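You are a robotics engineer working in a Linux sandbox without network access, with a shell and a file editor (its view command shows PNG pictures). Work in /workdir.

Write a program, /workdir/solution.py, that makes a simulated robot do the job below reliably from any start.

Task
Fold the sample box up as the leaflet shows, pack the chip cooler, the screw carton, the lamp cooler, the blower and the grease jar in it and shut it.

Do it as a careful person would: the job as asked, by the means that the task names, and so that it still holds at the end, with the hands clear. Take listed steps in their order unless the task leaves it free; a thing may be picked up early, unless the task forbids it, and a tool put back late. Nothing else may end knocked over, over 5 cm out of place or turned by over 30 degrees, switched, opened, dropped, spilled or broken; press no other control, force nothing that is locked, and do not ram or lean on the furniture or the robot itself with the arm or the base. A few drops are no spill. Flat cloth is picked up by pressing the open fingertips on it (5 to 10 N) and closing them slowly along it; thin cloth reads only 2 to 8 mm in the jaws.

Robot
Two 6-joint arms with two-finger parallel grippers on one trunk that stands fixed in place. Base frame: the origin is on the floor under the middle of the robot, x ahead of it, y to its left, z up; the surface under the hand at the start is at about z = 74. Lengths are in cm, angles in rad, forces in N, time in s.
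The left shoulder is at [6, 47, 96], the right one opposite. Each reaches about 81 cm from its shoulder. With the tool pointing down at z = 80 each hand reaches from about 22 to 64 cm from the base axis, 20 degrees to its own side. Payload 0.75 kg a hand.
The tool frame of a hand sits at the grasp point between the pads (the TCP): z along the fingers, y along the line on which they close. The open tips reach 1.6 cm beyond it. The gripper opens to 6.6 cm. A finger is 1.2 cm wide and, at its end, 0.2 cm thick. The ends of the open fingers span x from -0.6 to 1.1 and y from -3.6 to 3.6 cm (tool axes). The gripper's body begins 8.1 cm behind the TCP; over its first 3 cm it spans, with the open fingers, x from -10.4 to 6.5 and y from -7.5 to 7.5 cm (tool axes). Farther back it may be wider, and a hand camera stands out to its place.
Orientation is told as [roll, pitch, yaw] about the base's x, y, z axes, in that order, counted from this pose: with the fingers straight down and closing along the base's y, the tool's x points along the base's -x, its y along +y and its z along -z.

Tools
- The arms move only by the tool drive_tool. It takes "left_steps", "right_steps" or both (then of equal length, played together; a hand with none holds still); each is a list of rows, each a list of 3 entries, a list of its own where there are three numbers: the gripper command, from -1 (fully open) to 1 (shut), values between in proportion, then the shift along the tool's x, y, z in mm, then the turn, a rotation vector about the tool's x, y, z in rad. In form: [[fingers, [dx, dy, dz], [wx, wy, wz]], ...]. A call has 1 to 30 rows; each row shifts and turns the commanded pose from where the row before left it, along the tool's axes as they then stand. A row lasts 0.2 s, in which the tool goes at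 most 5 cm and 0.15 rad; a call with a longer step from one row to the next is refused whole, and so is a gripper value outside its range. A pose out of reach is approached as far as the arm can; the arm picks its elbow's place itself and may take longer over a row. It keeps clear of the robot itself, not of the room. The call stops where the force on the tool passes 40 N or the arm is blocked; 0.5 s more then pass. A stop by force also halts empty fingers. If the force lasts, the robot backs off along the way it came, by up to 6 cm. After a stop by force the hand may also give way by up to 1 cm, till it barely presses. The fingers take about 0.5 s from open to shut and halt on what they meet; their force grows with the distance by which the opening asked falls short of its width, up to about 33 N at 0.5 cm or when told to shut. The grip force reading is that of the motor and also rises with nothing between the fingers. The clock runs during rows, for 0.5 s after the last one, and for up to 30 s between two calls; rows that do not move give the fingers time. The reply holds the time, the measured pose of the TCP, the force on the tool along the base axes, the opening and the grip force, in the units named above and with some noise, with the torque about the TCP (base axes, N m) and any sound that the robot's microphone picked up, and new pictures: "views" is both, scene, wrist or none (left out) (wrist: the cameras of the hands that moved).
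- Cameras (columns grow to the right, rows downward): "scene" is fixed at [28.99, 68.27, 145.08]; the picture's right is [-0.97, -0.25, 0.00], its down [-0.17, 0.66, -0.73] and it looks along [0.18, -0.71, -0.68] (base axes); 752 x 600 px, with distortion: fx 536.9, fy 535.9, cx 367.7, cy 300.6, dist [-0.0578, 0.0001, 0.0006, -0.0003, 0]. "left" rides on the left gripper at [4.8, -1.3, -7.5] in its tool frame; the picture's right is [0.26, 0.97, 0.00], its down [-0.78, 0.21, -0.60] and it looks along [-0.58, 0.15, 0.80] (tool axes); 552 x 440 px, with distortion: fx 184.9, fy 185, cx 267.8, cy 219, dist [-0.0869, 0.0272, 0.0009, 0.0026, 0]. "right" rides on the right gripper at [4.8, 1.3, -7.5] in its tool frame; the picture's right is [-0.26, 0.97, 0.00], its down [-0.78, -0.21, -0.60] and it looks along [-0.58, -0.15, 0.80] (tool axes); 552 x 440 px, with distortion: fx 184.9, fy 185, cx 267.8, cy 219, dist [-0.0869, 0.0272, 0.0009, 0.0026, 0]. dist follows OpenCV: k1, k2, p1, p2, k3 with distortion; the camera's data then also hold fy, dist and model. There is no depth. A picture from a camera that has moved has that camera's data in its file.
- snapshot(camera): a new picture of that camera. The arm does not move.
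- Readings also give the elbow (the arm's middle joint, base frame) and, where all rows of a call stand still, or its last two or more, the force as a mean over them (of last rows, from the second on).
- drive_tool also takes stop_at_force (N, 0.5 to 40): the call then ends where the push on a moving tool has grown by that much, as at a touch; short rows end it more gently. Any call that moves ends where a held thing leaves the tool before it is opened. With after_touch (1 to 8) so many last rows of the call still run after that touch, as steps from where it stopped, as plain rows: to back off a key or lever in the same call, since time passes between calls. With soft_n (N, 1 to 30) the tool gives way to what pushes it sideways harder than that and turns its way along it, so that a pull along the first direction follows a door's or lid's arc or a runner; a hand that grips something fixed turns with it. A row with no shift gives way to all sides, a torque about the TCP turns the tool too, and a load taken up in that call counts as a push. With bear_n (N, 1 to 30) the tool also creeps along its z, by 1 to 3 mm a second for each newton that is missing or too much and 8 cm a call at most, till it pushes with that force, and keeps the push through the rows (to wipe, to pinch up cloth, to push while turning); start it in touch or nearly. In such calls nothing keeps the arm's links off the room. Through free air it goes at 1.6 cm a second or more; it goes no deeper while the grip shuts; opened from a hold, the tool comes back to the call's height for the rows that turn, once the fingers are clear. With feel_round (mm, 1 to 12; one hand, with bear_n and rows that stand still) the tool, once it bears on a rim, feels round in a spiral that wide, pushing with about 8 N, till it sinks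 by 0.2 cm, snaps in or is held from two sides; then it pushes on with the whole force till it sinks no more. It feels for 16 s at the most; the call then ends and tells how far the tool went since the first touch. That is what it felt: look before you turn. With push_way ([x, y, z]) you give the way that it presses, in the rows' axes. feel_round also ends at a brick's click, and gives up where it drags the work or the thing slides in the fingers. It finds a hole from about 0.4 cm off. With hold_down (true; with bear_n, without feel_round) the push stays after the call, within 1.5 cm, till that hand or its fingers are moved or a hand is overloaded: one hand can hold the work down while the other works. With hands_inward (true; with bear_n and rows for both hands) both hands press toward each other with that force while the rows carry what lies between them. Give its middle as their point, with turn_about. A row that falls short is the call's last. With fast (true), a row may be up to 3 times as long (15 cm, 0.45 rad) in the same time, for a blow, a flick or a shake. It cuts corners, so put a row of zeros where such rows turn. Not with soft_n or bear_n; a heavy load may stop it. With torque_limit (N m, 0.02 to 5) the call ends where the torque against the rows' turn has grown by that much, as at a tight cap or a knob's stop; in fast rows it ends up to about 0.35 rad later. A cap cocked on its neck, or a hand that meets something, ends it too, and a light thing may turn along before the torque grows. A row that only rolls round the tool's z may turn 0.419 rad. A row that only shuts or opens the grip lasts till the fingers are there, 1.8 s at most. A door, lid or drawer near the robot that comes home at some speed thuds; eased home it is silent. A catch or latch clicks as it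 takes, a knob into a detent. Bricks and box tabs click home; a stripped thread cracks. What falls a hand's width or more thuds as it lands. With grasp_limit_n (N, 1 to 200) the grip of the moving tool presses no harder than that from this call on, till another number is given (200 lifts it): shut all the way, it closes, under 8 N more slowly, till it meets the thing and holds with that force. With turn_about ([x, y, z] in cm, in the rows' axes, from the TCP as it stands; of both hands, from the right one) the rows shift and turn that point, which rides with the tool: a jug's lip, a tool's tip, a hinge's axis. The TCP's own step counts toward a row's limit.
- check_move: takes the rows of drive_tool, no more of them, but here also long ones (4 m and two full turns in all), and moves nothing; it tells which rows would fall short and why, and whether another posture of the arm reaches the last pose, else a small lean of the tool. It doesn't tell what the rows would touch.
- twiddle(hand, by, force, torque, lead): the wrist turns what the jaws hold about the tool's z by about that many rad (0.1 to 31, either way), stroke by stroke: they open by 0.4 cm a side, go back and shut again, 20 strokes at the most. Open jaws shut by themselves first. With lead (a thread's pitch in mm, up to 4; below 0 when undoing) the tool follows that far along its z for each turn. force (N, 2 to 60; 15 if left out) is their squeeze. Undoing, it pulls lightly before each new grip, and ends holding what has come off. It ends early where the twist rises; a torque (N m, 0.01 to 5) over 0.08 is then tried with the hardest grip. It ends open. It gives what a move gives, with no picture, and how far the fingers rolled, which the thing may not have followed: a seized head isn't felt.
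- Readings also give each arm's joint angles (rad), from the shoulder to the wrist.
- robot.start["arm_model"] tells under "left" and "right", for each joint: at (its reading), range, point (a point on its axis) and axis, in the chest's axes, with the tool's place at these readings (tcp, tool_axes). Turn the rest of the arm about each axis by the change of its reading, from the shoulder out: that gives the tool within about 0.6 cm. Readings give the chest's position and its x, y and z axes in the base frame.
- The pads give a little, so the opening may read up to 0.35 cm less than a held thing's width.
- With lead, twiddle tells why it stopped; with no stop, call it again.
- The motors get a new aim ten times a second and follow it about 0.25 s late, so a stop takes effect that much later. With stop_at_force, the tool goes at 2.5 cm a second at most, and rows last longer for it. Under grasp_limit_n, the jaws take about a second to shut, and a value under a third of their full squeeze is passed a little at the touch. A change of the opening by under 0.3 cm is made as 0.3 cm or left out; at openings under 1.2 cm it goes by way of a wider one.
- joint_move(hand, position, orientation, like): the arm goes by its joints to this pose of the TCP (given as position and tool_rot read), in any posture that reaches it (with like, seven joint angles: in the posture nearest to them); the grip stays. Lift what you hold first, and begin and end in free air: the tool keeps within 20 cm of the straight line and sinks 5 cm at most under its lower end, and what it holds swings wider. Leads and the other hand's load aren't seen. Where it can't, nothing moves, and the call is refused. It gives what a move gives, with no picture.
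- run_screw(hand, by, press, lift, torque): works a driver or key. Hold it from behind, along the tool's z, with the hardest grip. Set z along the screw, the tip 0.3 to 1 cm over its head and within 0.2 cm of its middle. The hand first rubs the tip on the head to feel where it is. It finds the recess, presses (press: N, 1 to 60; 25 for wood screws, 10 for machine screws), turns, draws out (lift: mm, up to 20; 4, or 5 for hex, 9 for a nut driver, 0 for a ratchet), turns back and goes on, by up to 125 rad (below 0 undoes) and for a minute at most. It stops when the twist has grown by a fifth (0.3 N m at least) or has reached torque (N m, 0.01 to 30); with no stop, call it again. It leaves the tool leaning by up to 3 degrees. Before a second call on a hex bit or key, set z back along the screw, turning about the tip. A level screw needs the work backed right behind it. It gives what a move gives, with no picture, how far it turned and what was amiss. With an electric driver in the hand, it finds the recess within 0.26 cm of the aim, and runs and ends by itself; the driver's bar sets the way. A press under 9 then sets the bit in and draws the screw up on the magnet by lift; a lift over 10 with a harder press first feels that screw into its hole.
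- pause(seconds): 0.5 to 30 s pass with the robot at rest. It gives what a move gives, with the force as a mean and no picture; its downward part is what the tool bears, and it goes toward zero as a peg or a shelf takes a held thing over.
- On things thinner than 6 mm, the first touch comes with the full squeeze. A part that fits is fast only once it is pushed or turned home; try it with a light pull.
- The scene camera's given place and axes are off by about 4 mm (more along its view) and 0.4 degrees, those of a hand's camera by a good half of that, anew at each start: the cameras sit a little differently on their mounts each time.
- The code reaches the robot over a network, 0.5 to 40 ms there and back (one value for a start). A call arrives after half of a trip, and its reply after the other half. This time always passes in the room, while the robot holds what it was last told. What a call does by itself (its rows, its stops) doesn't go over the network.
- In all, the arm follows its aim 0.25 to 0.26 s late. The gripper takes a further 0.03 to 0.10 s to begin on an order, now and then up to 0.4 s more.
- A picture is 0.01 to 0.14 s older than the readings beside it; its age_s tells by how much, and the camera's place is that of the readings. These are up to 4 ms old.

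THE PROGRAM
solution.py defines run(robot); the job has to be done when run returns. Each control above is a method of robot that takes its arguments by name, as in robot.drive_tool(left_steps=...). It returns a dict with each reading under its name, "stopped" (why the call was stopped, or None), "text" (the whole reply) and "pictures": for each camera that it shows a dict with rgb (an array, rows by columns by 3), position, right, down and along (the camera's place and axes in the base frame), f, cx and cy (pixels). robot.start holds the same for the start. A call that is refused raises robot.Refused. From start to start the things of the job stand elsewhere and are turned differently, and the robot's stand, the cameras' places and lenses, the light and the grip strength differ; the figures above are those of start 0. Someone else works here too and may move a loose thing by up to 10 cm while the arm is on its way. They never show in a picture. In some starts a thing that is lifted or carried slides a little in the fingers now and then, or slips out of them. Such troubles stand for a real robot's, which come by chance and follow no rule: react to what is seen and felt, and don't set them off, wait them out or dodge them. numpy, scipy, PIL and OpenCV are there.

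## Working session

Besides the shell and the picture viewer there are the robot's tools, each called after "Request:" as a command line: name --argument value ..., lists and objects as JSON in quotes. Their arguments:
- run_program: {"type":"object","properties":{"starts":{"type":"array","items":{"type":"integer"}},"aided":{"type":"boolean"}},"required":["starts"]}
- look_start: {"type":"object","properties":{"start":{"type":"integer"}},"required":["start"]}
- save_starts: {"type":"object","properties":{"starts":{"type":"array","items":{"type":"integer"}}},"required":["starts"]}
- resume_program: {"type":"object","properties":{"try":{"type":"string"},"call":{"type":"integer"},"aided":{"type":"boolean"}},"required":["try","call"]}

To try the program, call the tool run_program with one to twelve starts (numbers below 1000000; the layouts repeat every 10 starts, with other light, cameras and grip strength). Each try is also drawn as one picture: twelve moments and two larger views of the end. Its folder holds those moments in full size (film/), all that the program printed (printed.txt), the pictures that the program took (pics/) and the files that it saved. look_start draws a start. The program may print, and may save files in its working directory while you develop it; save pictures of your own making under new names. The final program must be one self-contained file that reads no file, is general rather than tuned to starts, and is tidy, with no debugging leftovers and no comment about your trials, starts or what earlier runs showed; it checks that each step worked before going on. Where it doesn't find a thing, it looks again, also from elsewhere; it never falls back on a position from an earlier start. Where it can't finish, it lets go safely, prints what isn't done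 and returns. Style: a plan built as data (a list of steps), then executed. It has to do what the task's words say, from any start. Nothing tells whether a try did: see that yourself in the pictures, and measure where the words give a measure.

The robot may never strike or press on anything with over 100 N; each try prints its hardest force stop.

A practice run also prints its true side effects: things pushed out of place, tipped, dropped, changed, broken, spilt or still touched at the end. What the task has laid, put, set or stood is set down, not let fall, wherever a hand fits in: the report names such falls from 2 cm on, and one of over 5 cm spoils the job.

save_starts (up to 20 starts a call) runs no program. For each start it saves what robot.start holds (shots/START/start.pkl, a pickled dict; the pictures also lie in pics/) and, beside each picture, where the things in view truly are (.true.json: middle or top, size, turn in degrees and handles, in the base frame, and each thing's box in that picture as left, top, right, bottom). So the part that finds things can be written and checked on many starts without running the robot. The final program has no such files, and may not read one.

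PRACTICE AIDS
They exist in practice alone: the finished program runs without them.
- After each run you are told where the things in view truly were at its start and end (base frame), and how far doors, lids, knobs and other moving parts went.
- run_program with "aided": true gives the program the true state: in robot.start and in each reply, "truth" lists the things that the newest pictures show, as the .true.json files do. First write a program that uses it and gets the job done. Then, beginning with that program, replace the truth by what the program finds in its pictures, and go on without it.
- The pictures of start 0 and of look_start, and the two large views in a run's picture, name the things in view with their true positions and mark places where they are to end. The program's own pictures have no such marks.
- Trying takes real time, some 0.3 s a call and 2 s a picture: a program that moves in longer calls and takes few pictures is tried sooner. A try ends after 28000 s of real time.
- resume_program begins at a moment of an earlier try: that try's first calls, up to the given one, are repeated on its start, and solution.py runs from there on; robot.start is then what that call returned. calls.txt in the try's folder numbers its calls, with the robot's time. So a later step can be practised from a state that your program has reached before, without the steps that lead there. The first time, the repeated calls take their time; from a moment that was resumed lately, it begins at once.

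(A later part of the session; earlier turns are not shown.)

```bash
cd /workdir; cat dev/hold.py; cat dev/room.py
```

```text
FLIPS = (1, -1)
FLOOR = CARD / 2


def gap_for(width, angle, u, tilt):
    """The opening at which jaws astride a crease hold its flap at this angle."""
    a, p = rad(angle), rad(tilt)
    along, normal, closing = np.array([[math.cos(a), math.sin(a)], [math.sin(a), -math.cos(a)], [math.cos(p), math.sin(p)]])
    tip = np.array([u, FLOOR + 0.2 * max(0.0, closing[1])])
    if angle < 90 + tilt:
        return (width * along + CARD / 2 * normal - tip) @ closing
    return (CARD / 2 - tip @ normal) / (closing @ normal)


def rest_after(bend):
    return 0.6 * (bend - 15)


class Holder(Bench):
    """Holding the box down, and taking and moving it by a wall."""

    def slants(s, arm, at, tilts, turns=(-50, -25, 0, 25, 50), step=45):
        """Ways of pointing a hand at a place, from about the side of its shoulder."""
        azimuth = math.degrees(math.atan2(*(at - arm.chain.S)[1::-1]))
        return [frame(lean(azimuth + turn, tilt), lean(azimuth + turn + roll, 90)) for tilt in tilts for turn in turns for roll in range(0, 360, step)]

    def press_pose(s, arm, options, work, things):
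        """Which of these poses keeps shut fingers best clear of the things and of the other hand's poses."""
        other = s.other(arm)
        swept = np.vstack([np.vstack([xf(T, hand_points(other.side)), arm_line(other, other.joints(T, None)[0])]) for T in work])

        def cost(T):
            return strain(arm, T, things) + stretch(arm, T) + short_of(body_gap(T, arm.side, swept), 6, 1.5) + short_of(finger_gap(T, 0, things), 1.2, 0.7) + \
                short_of(cdist(arm_line(arm, arm.joints(T, None)[0]), swept).min(), 10, 2) + 3 * (1 + T[2, 2])
        return min(options, key=cost)

    def press(s, arm, T, force=20):
        """Presses the card on the table with shut fingertips, at a pose that rides with the box."""
        T = inv(s.box.pose) @ T
        s.approach(arm, raised(s.box.pose @ T, 8), 0)
        T = s.box.pose @ T
        T = raised(T, 0.5 * abs(T[2, 0]) + 0.2 * abs(T[2, 1]))
        s.rig.move({arm: raised(T, 1.0)}, free=True)
        s.rig.move({arm: T}, speed=0.4)
        s.rig.move({arm: [T] * 3}, push={arm: [0, 0, -force]})
        where(s, arm, 'held')

    def hold(s, arm, y, work):
        """Holds the box down by its floor, clear of the other hand's poses."""
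        options = [tip_pose(R, p) for p in xf(s.box.pose, [[x, y, FLOOR] for x in (-2, 1)]) for R in s.slants(arm, p, (10, 22, 34))]
        s.press(arm, s.press_pose(arm, options, work, s.things(['base'])))

    def unhold(s, arm):
        if arm.push.any():
            s.rig.move({arm: [arm.aim] * 2}, push={arm: [0, 0, 0]})
            s.rig.move({arm: raised(arm.aim, 8)})

    def wall_grip(s, name, at, flip, slant, depth):
        """Tool pose with the jaws on either face of a wall that stands at an angle, slanting along it."""
        tilt = np.clip(s.box[name] - 60, -25, 0)
        R = ry(-rad(tilt)) @ rotv([rad(slant), 0, 0]) @ frame([0, 0, -1], [flip, 0, 0])
        return crease(s.box.frames(), name, at) @ tip_pose(R, ry(-rad(tilt)) @ [0, 0, depth + 0.01 * abs(slant)])

    def handles(s, *names):
        return [(n, at, flip, slant) for n in names if s.box[n] > 24 for at in (-4.5, -2, 0, 2, 4.5) for flip in FLIPS for slant in (-24, -12, 0, 12, 24)]

    def take_wall(s, arm, names, cost=lambda handle, T: 0.0, depth=1.9):
        """Pinches one of the named walls, in the way that costs least."""
        other, things = s.other(arm), s.things(names)
        if not s.handles(*names):
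            raise Failed('a side that should stand lies flat')

        def total(handle):
            T = s.wall_grip(*handle, depth)
            return strain(arm, T, things) + crowding(arm, T, other, [other.aim]) + 0.02 * handle[1] ** 2 + (handle[3] / 30) ** 2 + cost(handle, T)
        best = min(s.handles(*names), key=total)
        note('take', best, round(total(best), 1))
        s.approach(arm, backed(s.wall_grip(*best, depth), 7), OPEN)
        T = s.wall_grip(*best, depth)
        s.rig.move({arm: T}, speed=1.5)
        s.rig.move({arm: [T] * 6}, width=np.linspace(5.5, 0, 6), grasp_limit_n=200, rest=1)
        where(s, arm, 'took')
        if s.box[best[0]] < rest_after(65):
            s.box.expect(best[0], rest_after(65), 8)
        return best, T

    def leave_wall(s, arm):
        s.rig.move({arm: arm.aim}, width=5, grasp_limit_n=200, push={arm: [0, 0, 0]}, rest=1)
        s.rig.move({arm: backed(arm.aim, 7)}, width=OPEN, rest=1)

    def moved_with_box(s, T, place):
        return box_pose(*place) @ inv(s.box.pose) @ T

    def drag(s, arm, place):
        """Draws the box, which this hand has pinched, over the table to a place."""
        goal = s.moved_with_box(arm.aim, place)
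        s.rig.move({arm: [raised(arm.aim, 0.4), raised(goal, 0.4), goal]}, speed=2.0, rest=1)
        s.box.state[:3] = place
        s.box.state[:2] += arm.now[:2, 3] - goal[:2, 3]

    def tipped(s, T, angle):
        """Where a pose that rides with the box lies when the box is tipped about its far edge."""
        hinge = crease(s.box.frames(), 'far', 0)
        return hinge @ pose(ry(rad(angle)), [0, 0, 0]) @ inv(hinge) @ T

    def bent(s, name, T, angle):
        """Where a pose that rides with a side lies when that is bent further."""
        hinge = crease(s.box.frames(), name, 0)
        return hinge @ pose(ry(-rad(angle)), [0, 0, 0]) @ inv(hinge) @ T

    def carry(s, place, slack=(1.5, 1.5, 4)):
        """Takes the box by a standing side and draws it to a place."""
        arm = s.left
        for attempt in range(3 if s.handles('near', 'far') else 0):
            if (np.abs(s.box.state[:3] - place) < slack).all():
                return True
            s.take_wall(arm, ['near', 'far'], lambda handle, T: 2 * effort(arm, [T, s.moved_with_box(T, place)]))
            s.drag(arm, place)
            s.leave_wall(arm)
            s.look(arm, slid=2.0)
        return (np.abs(s.box.state[:3] - place) < [3, 3, 6]).all()

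    def move_box(s, place):
        if not s.carry(place):
            raise Failed('the box could not be moved to where the hands reach it')
STAND_X, STAND_Z, LEAFLET_X = 18.3, 83.3, 66.0


def hand_boxes(side):
    """The hand behind its fingers as boxes in the tool frame: rail, camera, drive housing, wrist."""
    return np.array([[[-2.5, -7.5, -9.5], [2.0, 7.5, -7.0]],
                     [[2.0, -1.4 * side - 1, -9.0], [6.4, -1.4 * side + 1, -6.8]],
                     [[-11.5, -2.3, -12.5], [-2.0, 2.3, -8.5]],
                     [[-3.0, -3.2, -22.0], [3.0, 3.2, -9.5]]])


def hand_points(side):
    return np.array([lo + (hi - lo) * np.array(k) / 2 for lo, hi in hand_boxes(side) for k in np.ndindex(3, 3, 3)])


def body_gap(T, side, P):
    """How far points stay from the hand's body; below zero they are inside it."""
    Q = xf(inv(T), P)[:, None]
    lo, hi = hand_boxes(side).transpose(1, 0, 2)
    out = np.maximum(lo - Q, Q - hi)
    return (np.linalg.norm(np.maximum(out, 0), axis=2) + np.minimum(out.max(2), 0)).min()


def finger_gap(T, gap, P):
    """About how far points stay from the fingers; below zero they are inside one."""
    x, y, z = xf(inv(T), P).T
    back = 1.6 - z
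    return np.max([-back, back - 9, gap / 2 - np.abs(y), 0.94 * (np.abs(y) - gap / 2 - np.minimum(0.2 + 0.36 * back, 2.4)),
                   0.96 * (np.abs(x - 0.38) - np.minimum(0.53 + 0.3 * back, 2.5))], 0).min()


def panel_points(pitch=1.0):
    out = [np.c_[EDGES[:, :3]]]
    for i, P in enumerate(OUTLINES):
        G = np.stack(np.meshgrid(*[np.arange(a + pitch / 2, b, pitch) for a, b in zip(P.min(0), P.max(0))]), -1).reshape(-1, 2)
        G = G[within(P, G)]
        out.append(np.c_[np.full(len(G), i), G])
    return np.vstack(out)


SKIN = panel_points()


def skin(F, without=()):
    """Points all over the box for panel frames F, leaving out the named panels."""
    S = SKIN[~np.isin(SKIN[:, 0], [IX.get(n, -1) for n in without])]
    M = F[S[:, 0].astype(int)]
    return M[:, :3, 0] * S[:, 1:2] + M[:, :3, 1] * S[:, 2:3] + M[:, :3, 3]


def short_of(value, wanted, scale=1.0):
    return max(0.0, (wanted - value) / scale) ** 2


def strain(arm, T, things=None):
    """How awkward a pose is for an arm: about 1 for each limit that it comes near."""
    q, over = arm.joints(T, None)
    P = xf(T, hand_points(arm.side))
    cost = short_of(-over, 9, 3) + short_of(q[4], 0.4, 0.15) + short_of(1.9, q[4], 0.15) + short_of(1.1, q[1], 0.07)
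    cost += short_of(2.7, abs(q[5]), 0.2) + short_of(1.6, abs(q[3]), 0.6) + short_of(room_gap(P), 2.5, 1)
    if things is not None:
        cost += short_of(body_gap(T, arm.side, things), 2, 1)
    return cost


def stretch(arm, T):
    """Grows fast where the shoulder has too little travel left to press with."""
    return short_of(1.13, arm.joints(T, None)[0][1], 0.02)


def effort(arm, poses, things=None):
    """The mean strain along a path, and much more where a wrist joint would have to pass its end."""
    turns = np.diff([arm.joints(T, None)[0] for T in poses], axis=0)
    return np.mean([strain(arm, T, things) for T in poses]) + 20 * np.any(np.abs(turns) > 3.0)


def room_gap(P):
    """How far points stay from the table, the robot's stand and the leaflet."""
    x, y, z = P.T
    leaflet = np.maximum(np.abs(y) - 23, 0.9 * (LEAFLET_X + 0.4 * (z - TABLE) - x))
    return np.min([z - TABLE, np.maximum(x - STAND_X, z - STAND_Z), leaflet])


def arm_line(arm, q):
    """Points along the forearm and the hand."""
    E, W, T, _ = arm.chain.links(q + arm.offsets)
    return np.vstack([np.linspace(E, W, 8), np.linspace(W, xf(T, [0, 0, -9]), 4)[1:]])


def crowding(arm, T, other, poses):
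    """About 1 where an arm at this pose comes too near the other arm at any of its poses."""
    swept = np.vstack([np.vstack([xf(P, hand_points(other.side)), arm_line(other, other.joints(P, None)[0])]) for P in poses])
    return short_of(body_gap(T, arm.side, swept), 5, 1.5) + short_of(cdist(arm_line(arm, arm.joints(T, None)[0]), swept).min(), 10, 2)


def clearance(arm, q, gap, things, other):
    """The least distance of an arm from the room, the given points and the other arm."""
    T, line = arm.true(q), arm_line(arm, q)
    P = xf(T, np.vstack([hand_points(arm.side), [[0.38, y * gap / 2, 1.6] for y in (-1, 1)]]))
    Q = np.vstack([xf(other.aim, hand_points(other.side)), other.aim[:3, 3]])
    far = arm_line(other, other.q_aim)
    return min(room_gap(P), body_gap(T, arm.side, things), finger_gap(T, gap, things), cdist(line[:8], things).min() - 4,
               body_gap(T, arm.side, Q) - 2, body_gap(T, arm.side, far) - 5, cdist(line, far).min() - 10)


def crease(F, name, at):
    """Frame on a crease: x runs out along the flat flap, z is the normal of the panel it hangs on."""
    parent, p, d, _ = PANELS[name]
    return F[IX[parent]] @ pose(rz(math.atan2(d[1], d[0])), (p[0], at, 0) if d[0] else (at, p[1], 0))


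def astride(H, u, w, tilt, gap, flip, finger=-1, slant=0):
    """Tool pose with the jaws across a crease, leaning inward, the inner (-1) or outer (1) fingertip at (u, w)."""
    R = ry(-rad(tilt)) @ rotv([rad(slant), 0, 0]) @ frame([0, 0, -1], [flip, 0, 0])
    w += 0.55 * abs(math.sin(rad(slant)))
    w += 0.2 * max(0.0, -finger * math.sin(rad(tilt)))
    return H @ tip_pose(R, [u, 0, w], TIP + [0, finger * flip * gap / 2, 0])
```

```bash
cd /workdir; md5sum solution.py /tmp/final_v2.py; ls -d runs/133* | wc -l; dev/ver.py 133; cat dev/fold.py
```

```text
d15c13d0b133a3639f6cf7cf3ccb7231  solution.py
d15c13d0b133a3639f6cf7cf3ccb7231  /tmp/final_v2.py
10
# Where the far side is pinned, and how far from its shoulder the right hand can still press on it.
PIN, PIN_REACH = (HX + 1.4, -7.0, FLOOR), 70.5
# Points on the blank's far edges by which it can be drawn in; those at the front also turn it the right way.
FAR_EDGES = [(9.75, -17.5), (15.08, -11), (15.27, -6), (15.27, -1)]


def under_blank(tip, near, hold, tilt):
    """The station at which the near edge of a blank, tipped about its far crease, lies this far up the outer pad."""
    edge = ry(-rad(tip)) @ ([2 * HX, 0, 0] + ry(-rad(near)) @ [WALL, 0, -FLOOR])
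    return *(edge - ry(-rad(tilt)) @ [0, 0, hold])[::2] - [2 * HX, 0], tilt, OPEN


def pinch_side(tip, tilt):
    """The station at which the jaws pinch the near side of a tipped blank."""
    return *(ry(-rad(tip)) @ [2 * HX, 0, 0] + ry(-rad(tilt)) @ [0, 0, 2.7])[::2] - [2 * HX, 0], tilt, 0


class Folder(Holder):
    """Gets the two sides off the table and folds them up."""

    def draw_blank(s):
        """While the flat blank lies too far off for the right hand to pin it, a fingertip draws it in by a far edge."""
        def stroke(edge, R):
            return [tip_pose(R, p) for p in xf(s.box.pose, [[edge[0] + beyond, edge[1], -FLOOR] for beyond in (1.6, -2.0)])]

        def cost(arm, edge, R):
            poses, things = stroke(edge, R), s.things(NAMES)
            room = short_of(LEAFLET_X - xf(poses[0], TIP)[0], 2, 0.5) + short_of(finger_gap(poses[0], 0, things), 1.5, 0.5)
            return effort(arm, poses, things) + stretch(arm, poses[0]) + room + 3 * (1 + R[2, 2]) + 0.4 * edge[1]
        for attempt in range(8):
            if np.linalg.norm((xf(s.box.pose, PIN) - s.right.chain.S)[:2]) < PIN_REACH:
                return
            ways = [(arm, edge, R) for arm in (s.left, s.right) for edge in FAR_EDGES
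                    for R in s.slants(arm, xf(s.box.pose, [*edge, 0]), (20, 30, 40), (-15, 15))]
            arm, edge, R = min(ways, key=lambda way: cost(*way))
            note('draw', arm.hand, edge, round(cost(arm, edge, R), 1), round(np.linalg.norm((xf(s.box.pose, PIN) - s.right.chain.S)[:2]), 1))
            s.press(arm, stroke(edge, R)[0], 5)
            s.rig.move({arm: stroke(edge, R)[1]}, speed=0.6, rest=1)
            where(s, arm, 'drawn')
            s.unhold(arm)
            s.box.state[:3] -= np.r_[1.5 * s.box.pose[:2, 0], 3]
            s.look(arm, slid=2.0)
            s.park(arm)
        raise Failed('the flat box could not be drawn within reach')

    def pin_far(s, tip, work):
        """The right hand pins the far side by its crease, clear of the blank as it will be tipped."""
        arm, flat = s.right, ['far', 'far_front', 'far_back']
        things = np.vstack([s.things(NAMES), xf(s.tipped(np.eye(4), tip), skin(s.box.frames(), flat))])
        spot = xf(s.box.pose, PIN)
        s.press(arm, s.press_pose(arm, [tip_pose(R, spot) for R in s.slants(arm, spot, (20, 30, 37, 44), (-15, 0, 15, 30, 45, 60), 30)], work, things))

    def edge_path(s, at, flip):
        """Poses in which the outer finger comes down by the near edge, takes it up and gets under it for a pinch."""
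        near = s.box['near'] * (s.box['near'] > 6)
        least = WALL * math.sin(rad(near))
        stations = [under_blank(tip, near, max(least, hold), tilt) for tip, hold, tilt in
                    ((0, 0, -8), (5, 0.1, -17), (11, 0.3, -20), (14, 1.3, -22), (23, 2.6, -42))]
        stations = [(WALL + 0.8, -FLOOR, -8, OPEN)] + stations + [pinch_side(24, -42), pinch_side(12, -28), pinch_side(0, -15)]
        return [astride(crease(s.box.frames(), 'near', at), *station, flip, 1) for station in stations]

    def reach_edge(s, start, edge, inward):
        """Slides the left fingertip over the table to the blank's edge, and returns whether it got there.

        Where it drops off the table and is caught by that instead, it comes down again nearer to the blank.
        """
        arm, across = s.left, s.box.pose[:3, 0]
        for nearer in (0, 0.35, 0.6):
            T = moved(start, nearer * across)
            s.rig.move({arm: raised(T, 1.0)}, free=True)
            s.rig.move({arm: T}, speed=0.4, push={arm: [0, 0, -9]})
            where(s, arm, 'down')
            s.rig.move({arm: edge}, speed=0.3, push={arm: 8.5 * inward + [0, 0, -7]})
            where(s, arm, 'in')
            miss = (arm.aim - arm.now)[:3, 3]
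            if miss @ across < 0.35 or miss[2] < 0.35:
                return True
            s.rig.move({arm: [start, raised(start, 1.0)]}, speed=0.6, push={arm: [0, 0, 0]})
        return False

    def take_blank(s, places):
        """Pins the flat blank and tips it up by its near edge till the left hand can pinch the side."""
        arm, pinned = s.left, None

        def later(T):
            return [s.moved_with_box(P, place) for P, place in zip((s.tipped(s.bent('near', T, -50), 58), s.bent('near', T, 69)), places)]

        def cost(stance):
            path = s.edge_path(*stance)
            return 4 * effort(arm, path[:2] + path[3::2] + later(path[-1]), s.things(NAMES)) + (stance[0] / 8) ** 2
        for attempt in range(8):
            if s.box['near'] > 30:
                s.unhold(s.right)
                s.park(s.right)
                s.take_wall(arm, ['near'], lambda handle, T: 4 * effort(arm, later(T)), depth=2.7)
                return
            stance = min(((at, flip) for at in ((-3, 0, 3, 6), (-1.5, 1.5, 4.5))[(attempt + s.setbacks) % 2] for flip in FLIPS), key=cost)
            note('stance', stance, round(cost(stance), 1))
            s.go(arm, raised(s.edge_path(*stance)[0], 7), width=OPEN, rest=1)
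            if pinned is None or np.linalg.norm(s.box.state[:2] - pinned) > 0.6:
                s.unhold(s.right)
                s.pin_far(26, s.edge_path(*stance)[::2])
                pinned = s.box.state[:2].copy()
            s.look(arm, slid=0.5)
            path, arm.finger = s.edge_path(*stance), stance[1]
            inward, down = s.box.pose[:3, 0] * (1 if s.box['near'] < 6 else 0.2), np.array([0, 0, -1.0])
            if not s.reach_edge(*path[:2], inward):
                continue
            s.rig.move({arm: [path[1]] * 2}, push={arm: 8.5 * inward})
            where(s, arm, 'edge')
            s.rig.move({arm: path[2:4]}, speed=0.6)
            where(s, arm, 'lifted')
            s.rig.move({arm: path[4], s.right: s.right.aim}, speed=0.3, push={arm: 9 * inward, s.right: 24 * down - 5 * inward}, rest=1)
            where(s, arm, 'wedged')
            s.rig.move({arm: path[5], s.right: s.right.aim}, speed=0.8, push={arm: [0, 0, 0], s.right: 20 * down})
            where(s, arm, 'scooped')
            s.rig.move({arm: [blend(*path[5:7], t) for t in (0, 0, 0.3, 0.6, 1, 1)]}, width=np.linspace(5.5, 0, 6), grasp_limit_n=200, rest=2)
            where(s, arm, 'pinch')
            arm.finger = 0
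            if 0.08 < arm.gap < 0.45:
                s.unhold(s.right)
                s.rig.move({arm: path[7:]}, speed=1.5, rest=1)
                s.box.expect('near', 73, 5)
                s.box.expect('far', 10, 8)
                s.look(s.right)
                return
            s.rig.move({arm: backed(arm.aim, 4)}, width=OPEN)
            s.go(arm, raised(path[0], 9), rest=1)
            s.box.expect('near', 15, 20)
            s.look(arm)
        raise Failed('the flat box could not be lifted off the table')

    def crease_far(s, place, then):
        """Tips the blank by its near side while the far one is pinned, so that the far side stays off the table."""
        arm = s.left
        if s.box['far'] > 20:
            return
        s.take_blank((place, then))
        s.drag(arm, place)

        def tip(T, *stations):
            return [s.tipped(s.bent('near', T, -bend), angle) for angle, bend in stations]
        for attempt in range(3):
            T, most = arm.aim, 58 + 4 * attempt
            s.pin_far(most, [T] + tip(T, (30, 35), (most, 50)))
            s.rig.move({arm: tip(T, *[(a, min(50, 1.1 * a)) for a in np.linspace(0, most, 7)[1:]])}, speed=1.6, push={arm: [0, 0, -1.5]}, rest=2)
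            s.rig.dwell(6)
            where(s, arm, 'tipped')
            s.rig.move({arm: tip(T, (45, 48), (33, 36))}, speed=2, push={arm: [0, 0, 0]})
            s.unhold(s.right)
            s.rig.move({arm: tip(T, (22, 24), (11, 12), (0, 0))}, speed=2, rest=1)
            s.box.expect('far', 32, 12)
            s.look(s.right)
            if s.box['far'] > 17:
                s.park(s.right)
                return
        raise Failed('the far side could not be creased')

    def turn_side(s, name, place, then=None):
        """Pinches a raised side and bends it far over, so that it springs back to nearly upright."""
        arm = s.left

        def swing(T, last):
            R = crease(s.box.frames(), name, 0)[:3, :3].T @ T[:3, 2]
            return [s.bent(name, T, a) for a in np.linspace(0, last - 90 - math.degrees(math.atan2(R[0], -R[2])), 7)]
        for attempt in range(3):
            if arm.width and s.box[name] > 79:
                return
            if arm.width:
                s.carry(place, [2.5, 3, 6])
                s.take_wall(arm, [name], lambda handle, T: 3 * effort(arm, swing(T, 144)[::3]), depth=2.7)
            else:
                s.drag(arm, place)
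                s.look(slid=1.0)
            path = swing(arm.aim, 144 + 2 * attempt)
            s.rig.move({arm: path}, speed=1.5)
            s.rig.dwell(14)
            where(s, arm, 'over')
            s.rig.move({arm: path[-2:0:-1]}, speed=2)
            if then:
                s.drag(arm, then)
            s.leave_wall(arm)
            s.box.expect(name, 82, 8)
            s.look(arm)
        raise Failed(f'the {name} side does not stay up')

    def far_stroke(s, at, flip):
        """Poses and openings in which the inner fingertip pins the floor while the outer pad takes the far side up."""
        gap = gap_for(WALL, max(0.0, s.box['far']), -0.7, -3)
        stations = [(-0.9, -3, OPEN), (-0.7, -3, gap)] + [(-0.5, -3, share * gap) for share in (0.85, 0.6, 0.3)] + [(-0.35, 0, 0.5), (-0.35, 30, 0.5)]
        return [astride(crease(s.box.frames(), 'far', at), u, 0.1, p, g, flip) for u, p, g in stations], [g for u, p, g in stations]

    def lift_far(s, rest, place):
        """Raises the creased far side until it stands high enough to be pinched."""
        arm = s.left
        for attempt in range(5):
            if s.box['far'] > rest:
                return
            s.carry(place, [4, 4, 8])
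            things = s.things(['far', 'far_front', 'far_back'])

            def cost(stance):
                poses = s.far_stroke(*stance)[0][::3]
                return 2 * effort(arm, poses, things) + 0.01 * stance[0] ** 2 + 0.03 * abs(arm.joints(poses[0], None)[0][5] - arm.q[5])
            stance = min(((at, flip) for at in np.linspace(-6, 6, 7) for flip in FLIPS), key=cost)
            s.approach(arm, raised(s.far_stroke(*stance)[0][0], 8), OPEN)
            (path, gaps), arm.finger = s.far_stroke(*stance), -stance[1]
            s.rig.move({arm: raised(path[0], 1.0)}, free=True)
            s.rig.move({arm: path[0]}, speed=0.4)
            s.rig.move({arm: path[:1] * 2}, push={arm: [0, 0, -18]})
            s.rig.move({arm: path[1]}, width=gaps[1], speed=0.3, grasp_limit_n=200)
            where(s, arm, 'pinned')
            s.rig.move({arm: path[2:4]}, width=gaps[2:4], speed=0.2)
            where(s, arm, 'half')
            s.rig.move({arm: path[4:6]}, width=[gaps[4], 0], speed=0.3, rest=1)
            where(s, arm, 'shut')
            s.rig.move({arm: path[6]}, speed=1.2, push={arm: [0, 0, -5]}, rest=1)
            where(s, arm, 'over')
            s.rig.move({arm: raised(path[5], 0.5)}, speed=1.0, push={arm: [0, 0, 0]})
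            s.rig.move({arm: raised(path[3], 1.0)}, width=4, speed=0.6)
            arm.finger = 0
            s.rig.move({arm: raised(path[1], 8)}, width=OPEN, rest=1)
            s.box.expect('far', 50, 18)
            s.look(arm, slid=1.5)
        raise Failed('the far side could not be raised')
```

View /tmp/m.png

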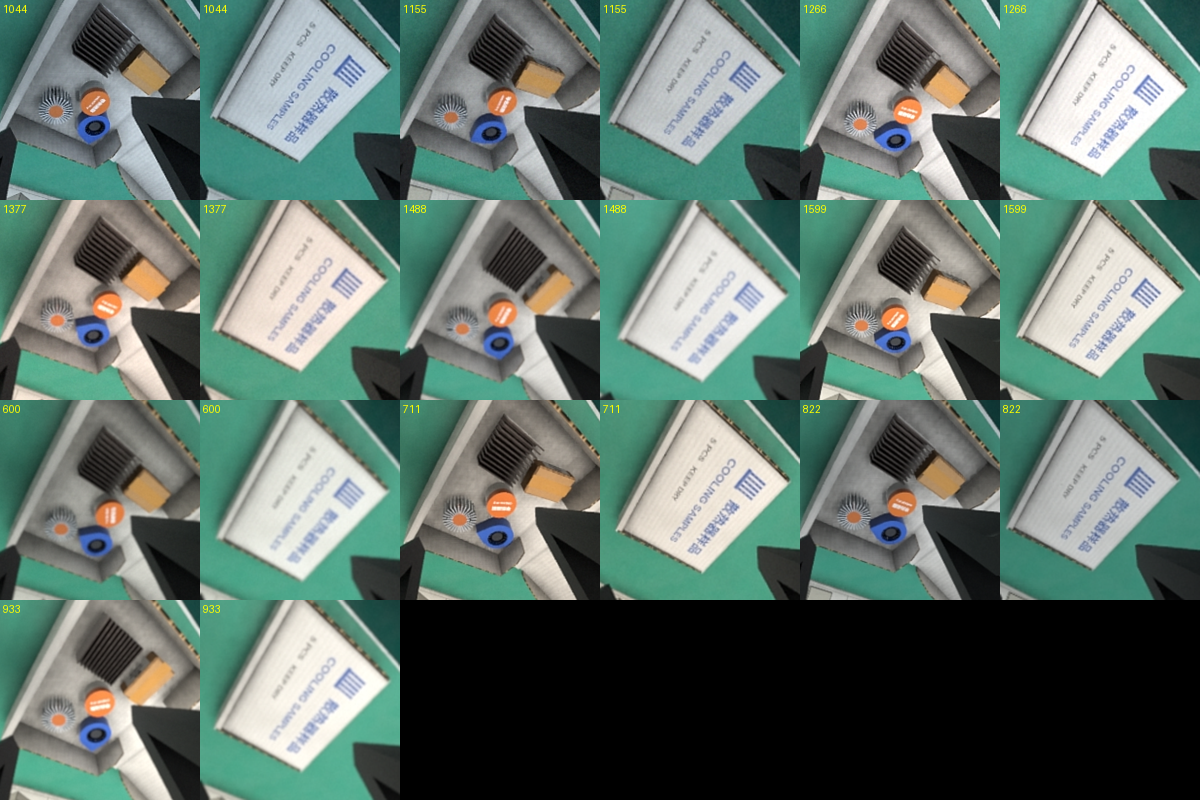

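```bash
cd /workdir; cmp solution.py runs/133_start600/solution.py && echo "same as tested"; python3 -m py_compile solution.py && wc -l solution.py; grep -nE "open\(|pickle|truth|\bnote\(|\bwhere\(s|\bseen\(|spotted|BLOB|TODO|debug|trial|np\.load|imread|imwrite" solution.py; grep -nE "^(import|from) " solution.py; grep -n "print(" solution.py; head -12 solution.py; tail -22 solution.py; cat runs/13[23]_start*/printed.txt | sort | uniq -c; rm -rf __pycache__
```

```text
same as tested
2299 solution.py
612:        trials = [T @ pivot @ pose(rotv(w * size), [0, 0, 0]) @ inv(pivot) for w in steps]
613:        view.T = max(trials, key=lambda C: blank_score(view, T @ inv(C) @ B, 0.3 + 8 * size))
11:import math
12:import re
13:from collections import namedtuple
14:from contextlib import suppress
15:import numpy as np
16:import cv2
17:from scipy.ndimage import map_coordinates
18:from scipy.optimize import least_squares
19:from scipy.spatial.distance import cdist
20:from scipy.spatial.transform import Rotation as Rot
2124:                print(f'The {name} was seen in the box when it had been packed, but not in the last check.')
2297:            print(f'Gave up: {reason}. Not done:', '; '.join(rest.purpose for rest in PLAN[k:]))
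2299:    print('The box is folded, packed and shut.')
"""Folds the flat sample box up, packs the five things into it and shuts it.

The job is the list of steps PLAN at the end of this file. The flat blank serves first to calibrate the arms and
cameras; from then on a model of the box with one angle for each crease is fitted to the pictures after every fold.
Card springs back, so each crease is bent beyond its angle and held there for a while.

Lengths are in cm and forces in N; crease angles and yaws are in degrees. In the box's own frame x points to the
far side, -y to the front wall and +y to the lid. A station is a place of the hand across a crease: how far out and
how high a fingertip is, how far the hand tilts inward, and the opening.
"""
import math
import re
    Step('fold in the back ears', Job.fold_ears, ('back', 88), ('near_back', 'far_back')),
    Step('set the far side upright', Job.set_upright, ('far',), SIDES),
    Step('raise the front wall', Job.raise_front, (FRONT,), FRONT_PANELS),
    Step('roll the front wall over and lock it', Job.lock_front, (FRONT, SEAT), FRONT_PANELS + SIDES),
    Step('raise the lid', Job.raise_lid, (LID,), LID_PANELS),
    Step('fold in the near wing', Job.fold_flap, ('near_wing', 85), LID_PANELS + ('near_wing',)),
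    Step('fold in the far wing', Job.fold_flap, ('far_wing', 85), LID_PANELS + ('far_wing',)),
    Step('bend the tuck', Job.fold_flap, ('tuck', 45), LID_PANELS + ('tuck',)),
    *[Step('pack the ' + name, Job.pack, (name,)) for name in GOODS],
    Step('check that all five things are in', Job.check_packed),
    Step('shut the box', Job.shut, (), LID_PANELS + ('tuck',)),
]


def run(robot):
    job = Job(robot)
    for k, step in enumerate(PLAN):
        reason = job.carry_out(step)
        if reason:
            print(f'Gave up: {reason}. Not done:', '; '.join(rest.purpose for rest in PLAN[k:]))
            return
    print('The box is folded, packed and shut.')
     20 The box is folded, packed and shut.
```

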